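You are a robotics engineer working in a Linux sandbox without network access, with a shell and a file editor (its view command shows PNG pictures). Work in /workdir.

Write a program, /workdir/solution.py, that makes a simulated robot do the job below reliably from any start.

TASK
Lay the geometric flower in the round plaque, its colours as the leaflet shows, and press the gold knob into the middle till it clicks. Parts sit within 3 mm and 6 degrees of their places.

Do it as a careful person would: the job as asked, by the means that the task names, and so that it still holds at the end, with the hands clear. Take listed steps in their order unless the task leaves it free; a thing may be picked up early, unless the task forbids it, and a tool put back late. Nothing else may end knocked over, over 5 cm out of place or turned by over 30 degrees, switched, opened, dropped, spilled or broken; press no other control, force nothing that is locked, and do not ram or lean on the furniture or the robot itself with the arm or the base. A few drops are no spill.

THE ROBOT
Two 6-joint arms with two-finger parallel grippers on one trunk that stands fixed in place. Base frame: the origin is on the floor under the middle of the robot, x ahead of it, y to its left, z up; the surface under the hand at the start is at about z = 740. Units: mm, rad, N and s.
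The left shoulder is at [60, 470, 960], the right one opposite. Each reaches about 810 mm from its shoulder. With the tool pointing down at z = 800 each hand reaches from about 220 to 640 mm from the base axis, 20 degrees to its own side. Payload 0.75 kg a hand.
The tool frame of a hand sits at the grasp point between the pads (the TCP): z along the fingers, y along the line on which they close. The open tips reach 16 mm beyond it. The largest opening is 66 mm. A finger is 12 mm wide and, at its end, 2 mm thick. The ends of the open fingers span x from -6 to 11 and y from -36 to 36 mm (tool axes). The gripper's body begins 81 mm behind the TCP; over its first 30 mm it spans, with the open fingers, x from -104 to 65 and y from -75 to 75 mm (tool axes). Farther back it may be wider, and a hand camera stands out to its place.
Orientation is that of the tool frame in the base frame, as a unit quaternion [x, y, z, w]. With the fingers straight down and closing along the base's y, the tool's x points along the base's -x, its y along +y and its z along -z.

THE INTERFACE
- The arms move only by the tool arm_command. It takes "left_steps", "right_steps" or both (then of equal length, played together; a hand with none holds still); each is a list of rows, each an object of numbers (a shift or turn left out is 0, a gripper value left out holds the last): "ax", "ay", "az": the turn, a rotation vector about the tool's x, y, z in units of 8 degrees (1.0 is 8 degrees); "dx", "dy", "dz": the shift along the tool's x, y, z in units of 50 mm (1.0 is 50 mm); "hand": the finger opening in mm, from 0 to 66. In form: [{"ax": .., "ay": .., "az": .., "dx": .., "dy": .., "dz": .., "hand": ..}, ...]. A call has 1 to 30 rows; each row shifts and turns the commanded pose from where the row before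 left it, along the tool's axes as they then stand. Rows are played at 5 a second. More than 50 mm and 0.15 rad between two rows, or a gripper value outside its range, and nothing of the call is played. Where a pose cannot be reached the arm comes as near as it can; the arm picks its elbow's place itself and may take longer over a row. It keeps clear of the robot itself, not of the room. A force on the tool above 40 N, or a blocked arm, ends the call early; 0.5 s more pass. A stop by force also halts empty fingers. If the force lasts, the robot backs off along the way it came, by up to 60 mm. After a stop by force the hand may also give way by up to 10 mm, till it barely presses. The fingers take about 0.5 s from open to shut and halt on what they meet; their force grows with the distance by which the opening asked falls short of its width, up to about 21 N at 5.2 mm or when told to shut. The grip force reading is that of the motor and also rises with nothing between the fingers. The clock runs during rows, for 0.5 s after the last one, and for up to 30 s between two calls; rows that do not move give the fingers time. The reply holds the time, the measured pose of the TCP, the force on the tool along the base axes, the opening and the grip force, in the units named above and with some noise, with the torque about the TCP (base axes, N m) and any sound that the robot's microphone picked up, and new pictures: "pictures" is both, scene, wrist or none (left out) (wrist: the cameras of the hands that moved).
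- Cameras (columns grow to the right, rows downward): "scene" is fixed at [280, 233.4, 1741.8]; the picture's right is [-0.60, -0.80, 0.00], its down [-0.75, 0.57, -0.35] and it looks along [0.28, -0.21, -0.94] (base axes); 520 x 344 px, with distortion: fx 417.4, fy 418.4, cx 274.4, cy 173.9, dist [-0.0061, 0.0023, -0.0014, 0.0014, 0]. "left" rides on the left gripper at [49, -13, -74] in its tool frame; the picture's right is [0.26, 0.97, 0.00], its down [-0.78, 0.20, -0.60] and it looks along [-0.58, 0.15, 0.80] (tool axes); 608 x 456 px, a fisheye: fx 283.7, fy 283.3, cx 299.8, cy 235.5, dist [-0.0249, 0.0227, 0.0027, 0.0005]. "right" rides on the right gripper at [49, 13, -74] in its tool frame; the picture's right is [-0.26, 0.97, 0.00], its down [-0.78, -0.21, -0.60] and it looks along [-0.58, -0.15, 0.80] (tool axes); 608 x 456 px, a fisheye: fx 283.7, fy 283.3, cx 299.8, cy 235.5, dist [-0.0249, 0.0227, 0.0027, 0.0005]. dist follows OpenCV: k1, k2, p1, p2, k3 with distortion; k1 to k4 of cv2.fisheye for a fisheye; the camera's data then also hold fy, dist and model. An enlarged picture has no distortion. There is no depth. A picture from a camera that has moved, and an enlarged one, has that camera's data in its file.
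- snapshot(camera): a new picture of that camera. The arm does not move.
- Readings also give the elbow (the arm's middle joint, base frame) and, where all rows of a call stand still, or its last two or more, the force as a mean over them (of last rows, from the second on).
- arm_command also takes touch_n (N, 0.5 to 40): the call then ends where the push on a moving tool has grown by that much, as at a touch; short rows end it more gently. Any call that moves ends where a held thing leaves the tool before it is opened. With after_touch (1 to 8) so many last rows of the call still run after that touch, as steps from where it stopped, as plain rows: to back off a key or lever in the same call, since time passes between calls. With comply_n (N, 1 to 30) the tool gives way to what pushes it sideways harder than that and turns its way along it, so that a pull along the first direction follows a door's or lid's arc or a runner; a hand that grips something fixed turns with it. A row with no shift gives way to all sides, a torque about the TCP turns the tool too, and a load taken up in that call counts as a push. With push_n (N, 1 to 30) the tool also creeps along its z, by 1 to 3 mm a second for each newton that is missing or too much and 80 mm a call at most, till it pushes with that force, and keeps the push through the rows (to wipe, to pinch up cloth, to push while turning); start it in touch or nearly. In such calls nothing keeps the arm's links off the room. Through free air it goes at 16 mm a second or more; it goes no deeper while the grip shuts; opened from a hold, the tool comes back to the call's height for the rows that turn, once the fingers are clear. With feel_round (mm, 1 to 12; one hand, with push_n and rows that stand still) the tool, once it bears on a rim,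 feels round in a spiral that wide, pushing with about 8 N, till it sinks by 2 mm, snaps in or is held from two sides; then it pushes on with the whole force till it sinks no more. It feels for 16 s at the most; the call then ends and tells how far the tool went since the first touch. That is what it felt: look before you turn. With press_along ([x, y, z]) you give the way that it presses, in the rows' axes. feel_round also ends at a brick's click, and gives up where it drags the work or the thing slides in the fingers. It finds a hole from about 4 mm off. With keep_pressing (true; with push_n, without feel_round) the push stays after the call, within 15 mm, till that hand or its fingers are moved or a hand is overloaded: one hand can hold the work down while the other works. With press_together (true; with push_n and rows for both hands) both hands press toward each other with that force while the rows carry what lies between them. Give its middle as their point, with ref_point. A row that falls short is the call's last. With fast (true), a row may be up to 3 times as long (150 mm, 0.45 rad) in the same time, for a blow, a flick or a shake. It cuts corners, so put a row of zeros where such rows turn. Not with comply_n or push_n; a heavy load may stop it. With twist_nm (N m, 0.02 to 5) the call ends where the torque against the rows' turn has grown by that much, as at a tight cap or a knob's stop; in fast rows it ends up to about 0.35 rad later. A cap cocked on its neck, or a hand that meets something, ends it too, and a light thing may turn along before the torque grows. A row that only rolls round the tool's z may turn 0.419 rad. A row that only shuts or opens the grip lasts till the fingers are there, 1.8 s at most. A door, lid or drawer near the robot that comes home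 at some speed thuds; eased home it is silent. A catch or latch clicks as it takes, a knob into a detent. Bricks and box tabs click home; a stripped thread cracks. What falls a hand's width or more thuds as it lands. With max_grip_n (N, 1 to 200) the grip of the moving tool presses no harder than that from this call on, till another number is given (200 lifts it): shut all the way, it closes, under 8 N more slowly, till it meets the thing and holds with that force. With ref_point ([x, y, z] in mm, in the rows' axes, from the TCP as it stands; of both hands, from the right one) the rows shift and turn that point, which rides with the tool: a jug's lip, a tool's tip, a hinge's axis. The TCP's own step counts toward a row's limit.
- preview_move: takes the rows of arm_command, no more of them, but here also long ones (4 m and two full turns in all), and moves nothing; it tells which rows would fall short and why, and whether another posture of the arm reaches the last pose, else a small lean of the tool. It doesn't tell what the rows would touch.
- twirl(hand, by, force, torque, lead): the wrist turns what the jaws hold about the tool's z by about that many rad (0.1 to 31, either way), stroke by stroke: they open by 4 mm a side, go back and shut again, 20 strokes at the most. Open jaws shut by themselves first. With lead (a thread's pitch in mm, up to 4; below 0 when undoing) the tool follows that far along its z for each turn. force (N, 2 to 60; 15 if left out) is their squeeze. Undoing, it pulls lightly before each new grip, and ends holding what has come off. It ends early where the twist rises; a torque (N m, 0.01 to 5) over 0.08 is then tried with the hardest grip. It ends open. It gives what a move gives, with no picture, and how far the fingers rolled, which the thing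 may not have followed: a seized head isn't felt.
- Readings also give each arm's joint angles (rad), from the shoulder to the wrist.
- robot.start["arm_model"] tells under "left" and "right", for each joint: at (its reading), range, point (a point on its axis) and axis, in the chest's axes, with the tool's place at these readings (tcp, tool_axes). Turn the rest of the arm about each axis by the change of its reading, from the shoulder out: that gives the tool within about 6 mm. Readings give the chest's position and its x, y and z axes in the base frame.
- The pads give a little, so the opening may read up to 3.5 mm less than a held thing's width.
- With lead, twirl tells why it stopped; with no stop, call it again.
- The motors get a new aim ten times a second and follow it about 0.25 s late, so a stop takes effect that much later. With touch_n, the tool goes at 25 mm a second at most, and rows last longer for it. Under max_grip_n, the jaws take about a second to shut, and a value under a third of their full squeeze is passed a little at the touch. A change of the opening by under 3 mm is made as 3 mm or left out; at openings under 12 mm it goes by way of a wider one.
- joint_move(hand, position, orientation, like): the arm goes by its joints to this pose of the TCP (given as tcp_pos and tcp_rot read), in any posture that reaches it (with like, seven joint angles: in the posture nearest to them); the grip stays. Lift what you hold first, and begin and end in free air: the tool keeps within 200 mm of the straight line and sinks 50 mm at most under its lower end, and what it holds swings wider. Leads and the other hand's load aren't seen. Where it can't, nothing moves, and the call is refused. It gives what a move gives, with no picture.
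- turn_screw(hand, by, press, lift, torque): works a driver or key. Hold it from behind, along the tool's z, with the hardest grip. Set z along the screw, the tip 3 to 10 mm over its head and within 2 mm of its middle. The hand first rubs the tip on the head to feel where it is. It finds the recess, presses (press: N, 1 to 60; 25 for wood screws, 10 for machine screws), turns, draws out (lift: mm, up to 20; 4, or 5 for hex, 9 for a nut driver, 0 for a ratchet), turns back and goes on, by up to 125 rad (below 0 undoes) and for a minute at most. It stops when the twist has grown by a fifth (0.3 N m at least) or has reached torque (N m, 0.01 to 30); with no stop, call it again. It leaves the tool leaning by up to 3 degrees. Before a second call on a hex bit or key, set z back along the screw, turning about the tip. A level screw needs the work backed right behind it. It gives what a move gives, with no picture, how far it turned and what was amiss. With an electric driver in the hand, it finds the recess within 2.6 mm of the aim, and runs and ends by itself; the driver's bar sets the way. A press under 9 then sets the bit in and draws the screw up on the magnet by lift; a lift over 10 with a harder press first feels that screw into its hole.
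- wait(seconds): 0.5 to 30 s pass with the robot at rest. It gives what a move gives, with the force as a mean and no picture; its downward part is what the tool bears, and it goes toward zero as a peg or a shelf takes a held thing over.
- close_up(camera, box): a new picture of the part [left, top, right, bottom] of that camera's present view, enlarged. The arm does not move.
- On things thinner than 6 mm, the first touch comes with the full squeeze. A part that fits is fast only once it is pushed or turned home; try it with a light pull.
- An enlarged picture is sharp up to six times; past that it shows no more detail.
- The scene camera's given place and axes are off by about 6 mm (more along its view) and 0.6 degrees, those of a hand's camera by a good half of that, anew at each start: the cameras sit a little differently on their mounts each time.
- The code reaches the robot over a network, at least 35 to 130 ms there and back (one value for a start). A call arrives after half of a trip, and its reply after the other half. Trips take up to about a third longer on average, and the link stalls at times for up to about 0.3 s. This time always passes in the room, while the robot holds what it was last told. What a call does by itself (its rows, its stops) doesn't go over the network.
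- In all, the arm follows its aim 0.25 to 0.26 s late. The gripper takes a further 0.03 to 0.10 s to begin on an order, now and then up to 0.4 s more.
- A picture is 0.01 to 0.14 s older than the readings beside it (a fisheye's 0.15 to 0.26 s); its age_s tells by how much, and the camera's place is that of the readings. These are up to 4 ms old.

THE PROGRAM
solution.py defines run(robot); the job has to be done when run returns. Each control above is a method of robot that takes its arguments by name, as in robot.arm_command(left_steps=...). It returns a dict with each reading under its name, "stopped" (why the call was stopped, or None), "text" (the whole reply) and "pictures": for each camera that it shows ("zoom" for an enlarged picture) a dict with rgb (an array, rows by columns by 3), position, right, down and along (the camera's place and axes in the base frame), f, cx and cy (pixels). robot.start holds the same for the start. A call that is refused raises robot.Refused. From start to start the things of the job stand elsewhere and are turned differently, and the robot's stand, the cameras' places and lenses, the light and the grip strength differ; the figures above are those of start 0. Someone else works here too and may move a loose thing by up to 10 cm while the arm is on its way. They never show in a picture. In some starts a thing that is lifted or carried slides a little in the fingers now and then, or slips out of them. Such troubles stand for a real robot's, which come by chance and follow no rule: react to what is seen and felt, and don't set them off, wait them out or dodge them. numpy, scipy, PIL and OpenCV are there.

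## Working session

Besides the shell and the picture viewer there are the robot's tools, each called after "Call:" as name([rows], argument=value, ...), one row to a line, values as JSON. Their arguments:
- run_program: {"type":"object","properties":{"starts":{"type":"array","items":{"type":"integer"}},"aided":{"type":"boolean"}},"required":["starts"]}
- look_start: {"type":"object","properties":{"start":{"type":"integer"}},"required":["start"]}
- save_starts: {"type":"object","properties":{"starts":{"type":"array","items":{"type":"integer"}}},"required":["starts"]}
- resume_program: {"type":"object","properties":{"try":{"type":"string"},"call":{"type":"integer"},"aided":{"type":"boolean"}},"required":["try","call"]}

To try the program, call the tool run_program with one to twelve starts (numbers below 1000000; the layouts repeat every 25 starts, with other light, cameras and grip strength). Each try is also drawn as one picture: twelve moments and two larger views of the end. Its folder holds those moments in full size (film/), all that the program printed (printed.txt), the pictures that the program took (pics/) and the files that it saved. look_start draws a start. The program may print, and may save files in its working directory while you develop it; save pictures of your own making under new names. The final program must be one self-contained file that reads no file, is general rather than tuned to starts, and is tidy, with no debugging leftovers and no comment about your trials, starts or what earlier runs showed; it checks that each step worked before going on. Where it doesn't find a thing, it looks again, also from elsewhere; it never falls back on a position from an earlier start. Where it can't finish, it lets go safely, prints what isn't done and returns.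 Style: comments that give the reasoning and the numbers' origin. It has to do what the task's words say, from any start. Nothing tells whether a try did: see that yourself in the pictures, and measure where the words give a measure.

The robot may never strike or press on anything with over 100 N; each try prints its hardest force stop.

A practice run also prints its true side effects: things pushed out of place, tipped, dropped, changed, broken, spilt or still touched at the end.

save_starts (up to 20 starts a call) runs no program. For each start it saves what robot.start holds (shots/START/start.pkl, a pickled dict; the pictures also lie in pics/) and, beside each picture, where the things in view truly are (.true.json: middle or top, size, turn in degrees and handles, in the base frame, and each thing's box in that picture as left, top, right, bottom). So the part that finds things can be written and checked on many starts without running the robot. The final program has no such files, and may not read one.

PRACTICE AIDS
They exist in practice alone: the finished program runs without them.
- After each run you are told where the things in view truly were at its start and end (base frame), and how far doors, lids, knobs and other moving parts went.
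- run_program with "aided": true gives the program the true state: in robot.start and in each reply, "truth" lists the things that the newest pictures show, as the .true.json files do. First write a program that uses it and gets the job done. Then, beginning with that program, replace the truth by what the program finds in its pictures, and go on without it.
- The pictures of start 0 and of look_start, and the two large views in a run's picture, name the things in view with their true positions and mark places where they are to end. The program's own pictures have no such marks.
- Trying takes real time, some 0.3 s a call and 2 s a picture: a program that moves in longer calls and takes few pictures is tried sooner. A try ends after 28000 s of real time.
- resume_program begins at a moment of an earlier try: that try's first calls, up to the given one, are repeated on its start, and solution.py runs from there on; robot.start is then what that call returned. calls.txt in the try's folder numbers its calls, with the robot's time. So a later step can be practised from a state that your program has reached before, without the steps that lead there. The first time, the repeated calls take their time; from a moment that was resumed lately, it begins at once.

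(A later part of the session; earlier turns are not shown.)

Call:
run_program(starts=[176,126,123,148])

```text
start 176: the program ran to its end; ended at 1949 s after 1179 calls; force stops 0; side effects: none; picture: runs/075_start176/film.png
truly, at the start (base frame, mm): round plaque middle [508.0, -46.0, 751.0], turned -89.0 degrees; yellow petal middle [475.0, 295.0, 754.0], turned -152.0 degrees; teal petal middle [478.0, 205.0, 754.0], turned -5.0 degrees; yellow petal middle [638.0, 180.0, 754.0], turned -151.0 degrees; teal petal middle [478.0, 141.0, 754.0], turned 3.0 degrees; yellow petal middle [549.0, 199.0, 754.0], turned -42.0 degrees; teal petal middle [563.0, 284.0, 754.0], turned 147.0 degrees; blue petal middle [469.0, -250.0, 754.0], turned 26.0 degrees; green petal middle [441.0, -377.0, 753.0], turned 85.0 degrees; blue petal middle [594.0, -240.0, 754.0], turned -5.0 degrees; green petal middle [541.0, -398.0, 754.0], turned 44.0 degrees; blue petal middle [587.0, -307.0, 754.0], turned -108.0 degrees; green petal middle [674.0, -338.0, 754.0], turned -133.0 degrees; gold knob middle [639.0, 257.0, 756.0], turned -69.0 degrees; slim petal board middle [548.0, 205.0, 743.0], turned -90.0 degrees; wide petal board middle [557.0, -306.0, 743.0], turned -87.0 degrees
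truly, at the end (base frame, mm): round plaque middle [476.0, -40.0, 751.0], turned -91.0 degrees; yellow petal middle [474.0, -92.0, 765.0], turned -91.0 degrees; teal petal middle [519.0, -66.0, 765.0], turned -31.0 degrees; yellow petal middle [430.0, -13.0, 764.0], turned 149.0 degrees; teal petal middle [430.0, -65.0, 765.0], turned -150.0 degrees; yellow petal middle [520.0, -15.0, 765.0], turned 31.0 degrees; teal petal middle [476.0, 12.0, 765.0], turned 89.0 degrees; blue petal middle [520.0, 36.0, 765.0], turned 59.0 degrees; green petal middle [562.0, -41.0, 765.0], turned -1.0 degrees; blue petal middle [387.0, -38.0, 765.0], turned 179.0 degrees; green petal middle [432.0, 37.0, 765.0], turned 119.0 degrees; blue petal middle [518.0, -116.0, 765.0], turned -61.0 degrees; green petal middle [430.0, -115.0, 765.0], turned -121.0 degrees; gold knob middle [474.0, -41.0, 768.0], turned -168.0 degrees; wide petal board middle [557.0, -306.0, 743.0], turned -87.0 degrees
Looking again: injected rim
Looking again: a yellow petal or something beside it is under a finger
Looking again: injected rim
Looking again: injected hold
Looking again: injected travel
Looking again: injected rim
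Looking again: injected rim
Looking again: injected rim
Looking again: a gold knob does not lie in its pocket
Looking again: a gold knob does not lie in its pocket
Looking again: a gold knob did not come between the fingers
Looking again: a gold knob did not come between the fingers
Looking again: a gold knob is not where it was seen
Looking again: a hand fell short of its way
Looking again: a gold knob is not where it was seen
Looking again: a gold knob is not where it was seen
Looking again: a gold knob is not where it was seen
Looking again: a gold knob does not lie in its pocket
Looking again: a gold knob did not come between the fingers
Giving up: a step did not come to its end
Not laid: gold knob
The knob has not clicked.
calls 1179 t 1947.0

start 126: the program ran to its end; ended at 1294 s after 808 calls; force stops 0; side effects: none; picture: runs/075_start126/film.png
truly, at the start (base frame, mm): round plaque middle [508.0, -46.0, 751.0], turned -89.0 degrees; yellow petal middle [475.0, 295.0, 754.0], turned -152.0 degrees; teal petal middle [478.0, 205.0, 754.0], turned -5.0 degrees; yellow petal middle [638.0, 180.0, 754.0], turned -151.0 degrees; teal petal middle [478.0, 141.0, 754.0], turned 3.0 degrees; yellow petal middle [549.0, 199.0, 754.0], turned -42.0 degrees; teal petal middle [563.0, 284.0, 754.0], turned 147.0 degrees; blue petal middle [469.0, -250.0, 754.0], turned 26.0 degrees; green petal middle [441.0, -377.0, 753.0], turned 85.0 degrees; blue petal middle [594.0, -240.0, 754.0], turned -5.0 degrees; green petal middle [541.0, -398.0, 754.0], turned 44.0 degrees; blue petal middle [587.0, -307.0, 754.0], turned -108.0 degrees; green petal middle [674.0, -338.0, 754.0], turned -133.0 degrees; gold knob middle [639.0, 257.0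, 756.0], turned -69.0 degrees; slim petal board middle [548.0, 205.0, 743.0], turned -90.0 degrees; wide petal board middle [557.0, -306.0, 743.0], turned -87.0 degrees
truly, at the end (base frame, mm): round plaque middle [497.0, -44.0, 751.0], turned -99.0 degrees; yellow petal middle [488.0, -95.0, 765.0], turned 81.0 degrees; teal petal middle [536.0, -76.0, 765.0], turned 140.0 degrees; yellow petal middle [455.0, -11.0, 765.0], turned 141.0 degrees; teal petal middle [448.0, -63.0, 765.0], turned -158.0 degrees; yellow petal middle [544.0, -25.0, 765.0], turned 23.0 degrees; teal petal middle [504.0, 7.0, 765.0], turned 81.0 degrees; blue petal middle [551.0, 24.0, 765.0], turned 51.0 degrees; green petal middle [582.0, -57.0, 765.0], turned -9.0 degrees; blue petal middle [410.0, -31.0, 765.0], turned 171.0 degrees; green petal middle [464.0, 37.0, 765.0], turned 111.0 degrees; blue petal middle [528.0, -125.0, 765.0], turned -69.0 degrees; green petal middle [441.0, -113.0, 765.0], turned -129.0 degrees; gold knob middle [497.0, -44.0, 767.0], turned -22.0 degrees; wide petal board middle [557.0, -306.0, 743.0], turned -87.0 degrees
Looking again: injected rim
Looking again: a yellow petal or something beside it is under a finger
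Looking again: injected rim
Looking again: injected hold
Looking again: injected travel
Looking again: injected rim
Looking again: injected rim
Looking again: injected rim
The flower is laid and the knob has clicked.
calls 808 t 1291.9

start 123: the program ran to its end; ended at 1347 s after 871 calls; force stops 0; side effects: none; picture: runs/075_start123/film.png
truly, at the start (base frame, mm): round plaque middle [558.0, 45.0, 751.0], turned -90.0 degrees; yellow petal middle [381.0, 402.0, 748.0], turned 166.0 degrees; teal petal middle [478.0, 305.0, 754.0], turned -5.0 degrees; yellow petal middle [621.0, 359.0, 754.0], turned -7.0 degrees; teal petal middle [478.0, 241.0, 754.0], turned 3.0 degrees; yellow petal middle [511.0, 412.0, 753.0], turned 161.0 degrees; teal petal middle [578.0, 300.0, 754.0], turned 177.0 degrees; blue petal middle [498.0, -126.0, 754.0], turned 155.0 degrees; green petal middle [499.0, -213.0, 754.0], turned 177.0 degrees; blue petal middle [631.0, -156.0, 754.0], turned 0.0 degrees; green petal middle [502.0, -277.0, 754.0], turned 5.0 degrees; blue petal middle [674.0, -306.0, 752.0], turned 136.0 degrees; green petal middle [615.0, -218.0, 754.0], turned 173.0 degrees; gold knob middle [563.0, 198.0, 755.0], turned -171.0 degrees; slim petal board middle [548.0, 305.0, 743.0], turned -90.0 degrees
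truly, at the end (base frame, mm): round plaque middle [546.0, 46.0, 751.0], turned -87.0 degrees; yellow petal middle [548.0, -6.0, 765.0], turned 93.0 degrees; teal petal middle [592.0, 22.0, 765.0], turned 151.0 degrees; yellow petal middle [499.0, 70.0, 764.0], turned 152.0 degrees; teal petal middle [502.0, 18.0, 765.0], turned -147.0 degrees; yellow petal middle [589.0, 74.0, 765.0], turned 33.0 degrees; teal petal middle [543.0, 98.0, 765.0], turned 93.0 degrees; blue petal middle [458.0, 42.0, 765.0], turned -177.0 degrees; green petal middle [633.0, 50.0, 765.0], turned 3.0 degrees; blue petal middle [586.0, 124.0, 765.0], turned 63.0 degrees; green petal middle [498.0, 120.0, 765.0], turned 123.0 degrees; blue petal middle [593.0, -28.0, 765.0], turned -57.0 degrees; green petal middle [505.0, -32.0, 765.0], turned -117.0 degrees; gold knob middle [546.0, 46.0, 767.0], turned 143.0 degrees
Looking again: injected rim
Looking again: a yellow petal or something beside it is under a finger
Looking again: injected rim
Looking again: injected hold
Looking again: injected travel
Looking again: injected rim
Looking again: injected rim
Looking again: injected rim
The flower is laid and the knob has clicked.
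calls 871 t 1346.3

start 148: the program ran to its end; ended at 1292 s after 836 calls; force stops 0; side effects: none; picture: runs/075_start148/film.png
truly, at the start (base frame, mm): round plaque middle [558.0, 45.0, 751.0], turned -90.0 degrees; yellow petal middle [381.0, 402.0, 748.0], turned 166.0 degrees; teal petal middle [478.0, 305.0, 754.0], turned -5.0 degrees; yellow petal middle [621.0, 359.0, 754.0], turned -7.0 degrees; teal petal middle [478.0, 241.0, 754.0], turned 3.0 degrees; yellow petal middle [511.0, 411.0, 753.0], turned 161.0 degrees; teal petal middle [578.0, 300.0, 754.0], turned 177.0 degrees; blue petal middle [498.0, -126.0, 754.0], turned 155.0 degrees; green petal middle [499.0, -213.0, 754.0], turned 177.0 degrees; blue petal middle [631.0, -157.0, 754.0], turned 0.0 degrees; green petal middle [502.0, -277.0, 754.0], turned 5.0 degrees; blue petal middle [674.0, -307.0, 752.0], turned 136.0 degrees; green petal middle [615.0, -218.0, 754.0], turned 173.0 degrees; gold knob middle [563.0, 198.0, 755.0], turned -171.0 degrees; wide petal board middle [544.0, -211.0, 743.0], turned -88.0 degrees; slim petal board middle [548.0, 305.0, 743.0], turned -90.0 degrees
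truly, at the end (base frame, mm): round plaque middle [549.0, 43.0, 751.0], turned -83.0 degrees; yellow petal middle [554.0, -9.0, 765.0], turned -83.0 degrees; teal petal middle [596.0, 23.0, 765.0], turned -25.0 degrees; yellow petal middle [500.0, 64.0, 765.0], turned -25.0 degrees; teal petal middle [507.0, 12.0, 765.0], turned -143.0 degrees; yellow petal middle [590.0, 74.0, 765.0], turned 37.0 degrees; teal petal middle [542.0, 94.0, 764.0], turned 97.0 degrees; blue petal middle [601.0, -27.0, 765.0], turned -53.0 degrees; green petal middle [496.0, 114.0, 765.0], turned 127.0 degrees; blue petal middle [583.0, 123.0, 765.0], turned 67.0 degrees; green petal middle [635.0, 53.0, 765.0], turned 7.0 degrees; blue petal middle [461.0, 32.0, 765.0], turned -173.0 degrees; green petal middle [514.0, -37.0, 765.0], turned -113.0 degrees; gold knob middle [549.0, 43.0, 767.0], turned 96.0 degrees; slim petal board middle [549.0, 307.0, 743.0], turned -90.0 degrees
Looking again: injected rim
Looking again: a yellow petal or something beside it is under a finger
Looking again: injected rim
Looking again: injected hold
Looking again: injected travel
Looking again: injected rim
Looking again: injected rim
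Looking again: injected rim
The flower is laid and the knob has clicked.
calls 836 t 1291.0
```

```bash
cd /workdir; ls; ls runs | tail -20; ls runs/075_start176; cat runs/075_start176/printed.txt | tail -40
```

```text
dev
pics
runs
shots
solution.py
start0
067_start168
067_start169
067_start170
067_start171
067_start172
067_start173
067_start174
067_start175
067_start176
068_start176
069_start176
070_start176
071_start176
072_start176
073_start165
074_start148
075_start123
075_start126
075_start148
075_start176
calls.txt
film
film.png
log.pkl
notes.txt
pics
printed.txt
solution.py
Looking again: injected rim
Looking again: a yellow petal or something beside it is under a finger
Looking again: injected rim
Looking again: injected hold
Looking again: injected travel
Looking again: injected rim
Looking again: injected rim
Looking again: injected rim
Looking again: a gold knob does not lie in its pocket
Looking again: a gold knob does not lie in its pocket
Looking again: a gold knob did not come between the fingers
Looking again: a gold knob did not come between the fingers
Looking again: a gold knob is not where it was seen
Looking again: a hand fell short of its way
Looking again: a gold knob is not where it was seen
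Looking again: a gold knob is not where it was seen
Looking again: a gold knob is not where it was seen
Looking again: a gold knob does not lie in its pocket
Looking again: a gold knob did not come between the fingers
Giving up: a step did not come to its end
Not laid: gold knob
The knob has not clicked.
calls 1179 t 1947.0
```

```bash
cd /workdir/dev; cat inj3.py; wc -l src/*
```

```text
_insert = insert; DONE = set(); RNG = np.random.default_rng()
def insert(table, arm, seat):
    kind = arm.load.kind
    if kind.name not in DONE:
        DONE.add(kind.name); see_load(arm)
        hold = arm.load.pose.inv()
        for _ in range(300):
            a = arm.sign * RNG.uniform(1.35, 2.1); spin = RNG.choice([-1, 1]) * RNG.uniform(0, 0.7); gap = RNG.uniform(1.5, 6)
            yaw = a + math.pi / 2 + spin + RNG.choice([0, math.pi]); ext = -(lifted(kind.outline) @ turn(EZ * yaw).T @ level(a)).min()
            pose = Pose.flat(*(table.plaque.p + level(a) * (PLAQUE_RADIUS + gap + ext))[:2], TABLE_Z + 16, yaw)
            if arm.reaches(pose @ hold, 0.08) and body_is_clear(pose @ hold, PLAQUE_Z + 20) and np.linalg.norm(table.wood - pose.p[:2], axis=1).min(initial=99) > 35:
                note('INJECT rim', kind.name, f1(pose.p), f1(gap), f2(spin))
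                table.travel(arm, pose @ hold); arm.steer((pose @ hold).shifted(EZ * 5)); arm.steer(pose @ hold); arm.steer(pose @ hold)
                arm.set_grip(arm.width + 7); arm.load = None
                raise Trouble('injected rim')
    if 'pd' not in DONE and len(table.seated) == 4:
        DONE.add('pd'); FAIL[0] = 1
        raise Trouble('injected hold')
    return _insert(table, arm, seat)
FAIL = [0]
_travel = Table.travel
def travel(self, arm, pose, grip=None):
    _travel(self, arm, pose, grip)
    if FAIL[0]:
        FAIL[0] = 0; raise Trouble('injected travel')
Table.travel = travel
_pick = pick
def pick(table, arm, kind, pose, grasp):
    if 'top' not in DONE and len(table.seated) == 2:
        DONE.add('top'); note('INJECT top'); pose = pose @ Pose(p=EY * 17)
    return _pick(table, arm, kind, pose, grasp)
   144 src/10_geom.py
    51 src/20_shapes.py
   173 src/30_plaque.py
   319 src/40_parts.py
   333 src/50_arm.py
    72 src/55_calib.py
    87 src/60_scene.py
    47 src/62_leaflet.py
   166 src/65_grasp.py
   236 src/70_job.py
   157 src/75_slide.py
   348 src/80_lay.py
   111 src/90_run.py
  2244 total
```

```bash
cd /workdir; grep -n "INJECT" runs/075_start176/notes.txt; tail -120 runs/075_start176/notes.txt | cut -c1-220
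```

```text
101:115 INJECT rim yellow petal [328.6, 135.3, 756.0] 5.6 -0.52
170:206 INJECT top
234:281 INJECT rim teal petal [319.1, 130.2, 756.0] 4.3 0.34
367:433 INJECT rim blue petal [349.9, -153.0, 756.0] 4.4 -0.26
497:573 INJECT rim green petal [312.4, -145.8, 756.0] 5.3 0.24
607:690 INJECT rim gold knob [365.8, 136.3, 756.0] 4.9 0.17
1041 seated green petal [-1.9, -1.3, 7.4] 0.3 1.0 aside 0.1
1041 seated blue petal [2.2, -0.3, -9.9] 0.3 0.98 aside 1.2
1041 seated green petal [2.3, -2.7, -14.0] 0.3 1.0 aside 0.7
1041 UNSURE set()
1041 DRAW [363.4, -6.6, 762.0] 31.7 goal [363.5, -5.0, 762.0] 30.4
1049 RESET left [-2.1, -2.7, -4.1]
1050 reset left [-2.3, -1.2, -4.0]
1059 find gold knob [303.1, -269.0, 740.0] [1.3, -4.9, -0.1] 0.75
1059 find gold knob [303.1, -269.0, 740.0] [1.3, -4.9, -0.1] 0.75
1059 PLAN gold knob pocket 12 direct True lengthwise False [0.0, 0.0] cost 0.0 opening 44.0
1062 find gold knob [305.1, -269.8, 740.9] [-2.9, -12.5, 0.8] 0.71
1062 find gold knob [303.9, -269.6, 741.0] [-2.1, -7.2, -0.1] 0.75
1064 pick err [0.5, 0.2, -0.3]
1066 width 26.2
1069 held [2.9, -0.0, 25.2] [0.0, -0.0, -0.0] [-0.3, 10.1, 1.4] 0.83
1070 plaque 0 296 [-0.3, 0.9, -0.0] [-0.1, -0.1, 0.0]
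1070 hover [-1.1, -3.2, 23.1] [-0.8, 2.4, 1.0]
1072 held [3.1, 0.1, 25.0] [-0.2, 0.1, 0.1] [0.7, 0.7, -1.9] 0.88
1073 plaque 0 258 [0.3, -0.1, -0.2] [-0.1, -0.1, -0.0]
1073 hover [3.9, 1.2, 4.2] [0.9, -7.8, -2.0]
1074 hover [4.6, 0.1, 4.2] [0.0, -8.9, -0.0]
1075 hover [2.7, -0.1, 4.4] [-0.1, -8.7, 0.2]
1076 dip   [2.1, -0.5, -4.8] [-0.2, -8.2, -0.3] [-3.2, -5.1, 3.4]
1077 ahead [1.5, 0.1, -4.9] [0.1, -8.5, 0.0] [5.9, 7.9, -2.8]
1078 half  [1.5, 0.4, -4.5] [1.5, 0.4, -3.4] [0.3, -4.3, -0.0] [-1.2, -3.7, 8.2]
1079 level [1.3, 0.4, -4.0] [0.3, -0.1, -0.1] [-1.3, -3.1, 8.5]
1084 plaque 0 286 [-0.4, -0.1, -0.1] [0.1, -0.0, 0.0]
1084 askew False
1084 seated gold knob [1.4, 5.5, -2.5] -0.0 1.0 aside 3.9
1084 TROUBLE a gold knob does not lie in its pocket 
1086 RESET right [-2.0, 0.9, -5.4]
1087 reset right [-1.9, 0.9, -5.1]
1089 scene plaque 575 [363.2, -6.2, 763.8] [0.2, -0.1, 31.7]
1093 seated yellow petal [-0.5, -0.3, -2.2] 1.0 1.0 aside 0.6
1093 seated teal petal [1.7, 1.2, 10.6] -0.5 0.98 aside 0.2
1093 seated yellow petal [0.5, -0.9, 3.6] 0.4 0.98 aside 0.3
1093 seated teal petal [-0.2, 0.4, -1.7] -0.6 0.97 aside 0.3
1093 seated yellow petal [-1.1, -0.2, 3.2] 0.2 0.93 aside 0.2
1093 seated teal petal [-2.0, 1.3, 8.3] 0.6 0.9 aside 0.1
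1093 seated blue petal [0.0, 0.4, 1.5] -0.3 0.98 aside 0.1
1093 seated green petal [0.6, -0.3, 1.9] 0.5 1.0 aside 0.4
1093 seated blue petal [-0.5, -0.9, 2.8] -0.8 0.95 aside 0.5
1093 seated green petal [-1.7, -1.2, 6.7] 0.4 1.0 aside 0.1
1093 seated blue petal [2.1, -0.3, -9.7] 0.3 0.98 aside 1.2
1093 seated green petal [2.4, -2.8, -14.3] 0.3 1.0 aside 0.7
1093 UNSURE set()
1093 DRAW [363.4, -6.6, 762.0] 31.7 goal [363.5, -5.0, 762.0] 30.4
1101 RESET left [-2.2, -3.6, -6.4]
1102 reset left [-1.8, -1.7, -6.4]
1111 find gold knob [366.8, -8.8, 766.2] [-6.3, -26.9, 3.3] 0.7
1111 find gold knob [366.7, -8.9, 766.2] [-6.6, -26.7, 3.4] 0.71
1113 find gold knob [365.5, -1.6, 768.0] [4.7, -22.9, -1.6] 0.73
1113 find gold knob [365.6, -1.4, 768.3] [5.3, -23.5, -2.0] 0.75
1113 find gold knob [394.9, 13.5, 774.3] [5.2, -13.3, -0.7] 0.32
1113 find gold knob [366.5, -54.1, 754.1] [-14.9, -8.8, 1.4] 0.39
1113 PLAN gold knob pocket 12 direct True lengthwise False [0.0, -0.14] cost 0.1 opening 44.0
1117 find gold knob [366.7, -3.3, 763.7] [15.4, -8.1, -4.0] 0.76
1117 find gold knob [366.4, -3.0, 763.8] [16.2, -7.8, -0.3] 0.8
1119 pick err [-3.5, 1.9, -0.6]
1120 pick err [-1.8, 2.0, -0.6]
1121 pick err [1.9, -0.6, 1.1]
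1123 width 0.0
1123 TROUBLE a gold knob did not come between the fingers 
1127 RESET right [-1.1, 2.1, -8.6]
1128 reset right [-1.7, 1.4, -7.6]
1130 scene plaque 569 [363.2, -6.2, 763.5] [0.2, -0.1, 31.7]
1134 seated yellow petal [-0.5, -0.2, -1.8] 1.0 0.99 aside 0.6
1134 seated teal petal [2.1, 1.3, 12.6] -0.6 0.95 aside 0.1
1134 seated yellow petal [0.7, -1.1, 5.1] 0.3 0.98 aside 0.3
1134 seated teal petal [-0.2, 0.2, -0.8] -0.6 0.97 aside 0.3
1134 seated yellow petal [-11.5, -4.4, 46.3] 0.1 0.8 aside 1.5
1134 seated teal petal [-2.7, 1.6, 10.9] 0.7 0.89 aside 0.1
1134 seated blue petal [0.1, 0.6, 2.8] -0.1 0.97 aside 0.1
1134 seated green petal [0.8, -0.3, 2.8] 0.5 1.0 aside 0.4
1134 seated blue petal [-0.4, -1.2, 4.4] -0.9 0.98 aside 0.5
1134 seated green petal [-1.9, -1.4, 7.6] 0.4 1.0 aside 0.1
1134 seated blue petal [1.9, -0.3, -9.2] 0.3 0.98 aside 1.2
1134 seated green petal [2.1, -2.6, -13.4] 0.2 1.0 aside 0.7
1134 UNSURE set()
1134 BACK [363.4, -6.6, 762.0] 31.7 home [509.7, -44.8, 762.0] 30.4
1134 spread 62.0
1140 plaque 0 165 [-0.9, 1.5, -0.5] [-0.2, -0.2, -0.1]
1142 fingers [-1.4, 0.7, -10.9] [-2.7, 1.8, -2.4] 0.2
1144 plaque 0 166 [-0.8, -1.9, -0.4] [-0.0, -0.2, 0.1]
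1146 fingers [0.4, 2.4, -10.0] [-0.9, -0.1, -1.5] 0.5
1146 slide 0.0 [[315.7, 126.1, 750.3], [279.4, -115.0, 751.2]] [([-2.7, 1.8, -2.4], [0.1, -0.4, 1.8]), ([-0.9, -0.1, -1.5], [0.0, 1.0, 1.3])]
1147 slide 8.9 [[324.0, 124.6, 746.5], [287.1, -122.5, 746.5]] [([-5.1, 3.0, -5.4], [-2.8, 2.8, 1.3]), ([-3.5, -4.8, -5.4], [-2.4, -2.7, 1.7])]
1148 slide 19.8 [[335.4, 123.9, 746.7], [297.7, -123.6, 746.7]] [([-5.2, 2.6, -5.4], [-3.9, 2.6, 2.0]), ([-3.9, -5.5, -5.7], [-2.4, -3.0, 0.7])]
1149 slide 22.4 [[336.4, 123.1, 746.5], [301.8, -124.3, 747.3]] [([-14.8, 3.7, -5.6], [-12.4, 10.8, 8.4]), ([-10.4, -3.8, -5.5], [-6.1, -5.4, 3.0])]
1150 slide 30.1 [[347.2, 122.0, 746.8], [306.4, -124.5, 747.4]] [([-15.5, 4.9, -7.3], [-13.3, 12.5, 8.7]), ([-15.6, -1.8, -6.2], [-9.6, -7.1, 5.8])]
1151 slide 38.4 [[358.2, 120.3, 747.6], [312.0, -125.3, 748.9]] [([-14.3, 6.5, -8.5], [-11.1, 10.6, 5.5]), ([-21.1, 1.0, -6.0], [-11.7, -7.0, 6.0])]
1152 slide 48.2 [[367.9, 117.6, 748.9], [321.3, -128.0, 750.0]] [([-12.7, 7.7, -8.2], [-12.2, 12.8, 7.4]), ([-24.2, 3.0, -5.9], [-13.0, -7.4, 9.5])]
1153 slide 62.2 [[377.4, 113.9, 749.5], [338.1, -134.0, 750.4]] [([-11.2, 7.8, -8.6], [-11.4, 11.2, 4.6]), ([-19.6, 1.4, -7.0], [-10.9, -4.1, 5.6])]
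1154 slide 72.3 [[387.9, 111.4, 750.7], [347.3, -135.9, 751.7]] [([-11.0, 8.1, -7.7], [-11.7, 12.7, 4.9]), ([-21.3, 2.4, -6.2], [-13.2, -7.5, 8.0])]
1155 slide 85.7 [[400.3, 108.3, 751.1], [360.9, -139.1, 751.9]] [([-8.4, 8.1, -7.2], [-11.1, 12.4, 6.8]), ([-18.8, 2.3, -6.6], [-12.6, -7.1, 6.7])]
1156 slide 96.8 [[410.0, 104.9, 751.1], [372.4, -142.9, 752.1]] [([-8.7, 8.0, -7.5], [-10.9, 12.5, 5.3]), ([-18.2, 2.0, -6.6], [-12.8, -6.7, 6.4])]
1157 slide 107.8 [[420.4, 102.0, 751.3], [383.2, -145.4, 752.1]] [([-8.9, 7.8, -7.1], [-13.7, 13.9, 8.8]), ([-17.9, 2.0, -6.6], [-12.4, -7.4, 7.1])]
1158 slide 118.3 [[431.2, 99.5, 751.1], [393.0, -147.8, 752.3]] [([-8.9, 8.0, -8.0], [-13.6, 14.4, 8.9]), ([-18.6, 2.3, -6.8], [-12.6, -7.4, 7.3])]
1159 slide 127.9 [[441.5, 96.7, 751.9], [401.2, -149.8, 753.2]] [([-9.1, 8.1, -8.0], [-15.6, 16.1, 9.1]), ([-21.1, 3.3, -6.1], [-15.7, -8.8, 11.4])]
1160 slide 139.3 [[452.4, 94.1, 751.9], [412.5, -152.4, 753.4]] [([-6.5, 8.0, -8.6], [-13.2, 13.6, 7.1]), ([-19.3, 3.1, -6.9], [-14.0, -6.7, 6.8])]
1161 slide 157.6 [[461.1, 91.0, 752.4], [437.7, -164.5, 753.4]] [([-7.7, 8.2, -8.2], [-13.3, 13.7, 8.2]), ([-5.1, -5.9, -6.7], [-3.3, -2.9, 1.4])]
1162 slide 160.7 [[466.2, 88.4, 752.9], [439.0, -161.7, 751.9]] [([-10.4, 4.3, -7.9], [-17.1, 15.5, 8.7]), ([-4.4, -5.0, -6.7], [-5.2, -3.9, 1.5])]
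1170 RESET left [-0.1, -2.8, -2.9]
1171 reset left [0.1, -1.0, -2.8]
1172 RESET right [-2.0, 0.0, -6.6]
1173 reset right [-1.9, 0.0, -6.4]
1175 scene plaque 556 [477.6, -38.5, 762.8] [0.1, 0.0, 29.3]
1179 seated yellow petal [1.8, -5.8, -18.7] 2.3 1.0 aside 0.7
1179 seated teal petal [-4.4, -4.2, -21.5] -0.2 0.9 aside 0.7
1179 seated yellow petal [3.3, -1.7, 12.1] 1.7 0.89 aside 0.5
1179 seated teal petal [-0.1, 5.4, -17.8] 0.7 1.0 aside 0.6
1179 seated yellow petal [5.5, 3.6, -18.3] -0.7 0.9 aside 0.6
1179 seated teal petal [0.2, 0.1, -1.9] 1.4 0.84 aside 0.6
1179 seated blue petal [-0.1, -3.8, -13.6] 0.2 1.0 aside 0.6
1179 seated green petal [-1.4, -0.3, -8.3] -0.8 1.0 aside 0.6
1179 seated blue petal [-1.1, 1.9, -9.7] 0.6 0.96 aside 0.6
1179 seated green petal [2.9, 3.9, -13.9] 0.0 1.0 aside 0.6
1179 seated blue petal [4.2, 1.1, -12.4] 0.0 0.9 aside 1.2
1179 seated green petal [3.3, -3.4, -13.7] 0.4 0.89 aside 1.2
1179 UNSURE set()
```

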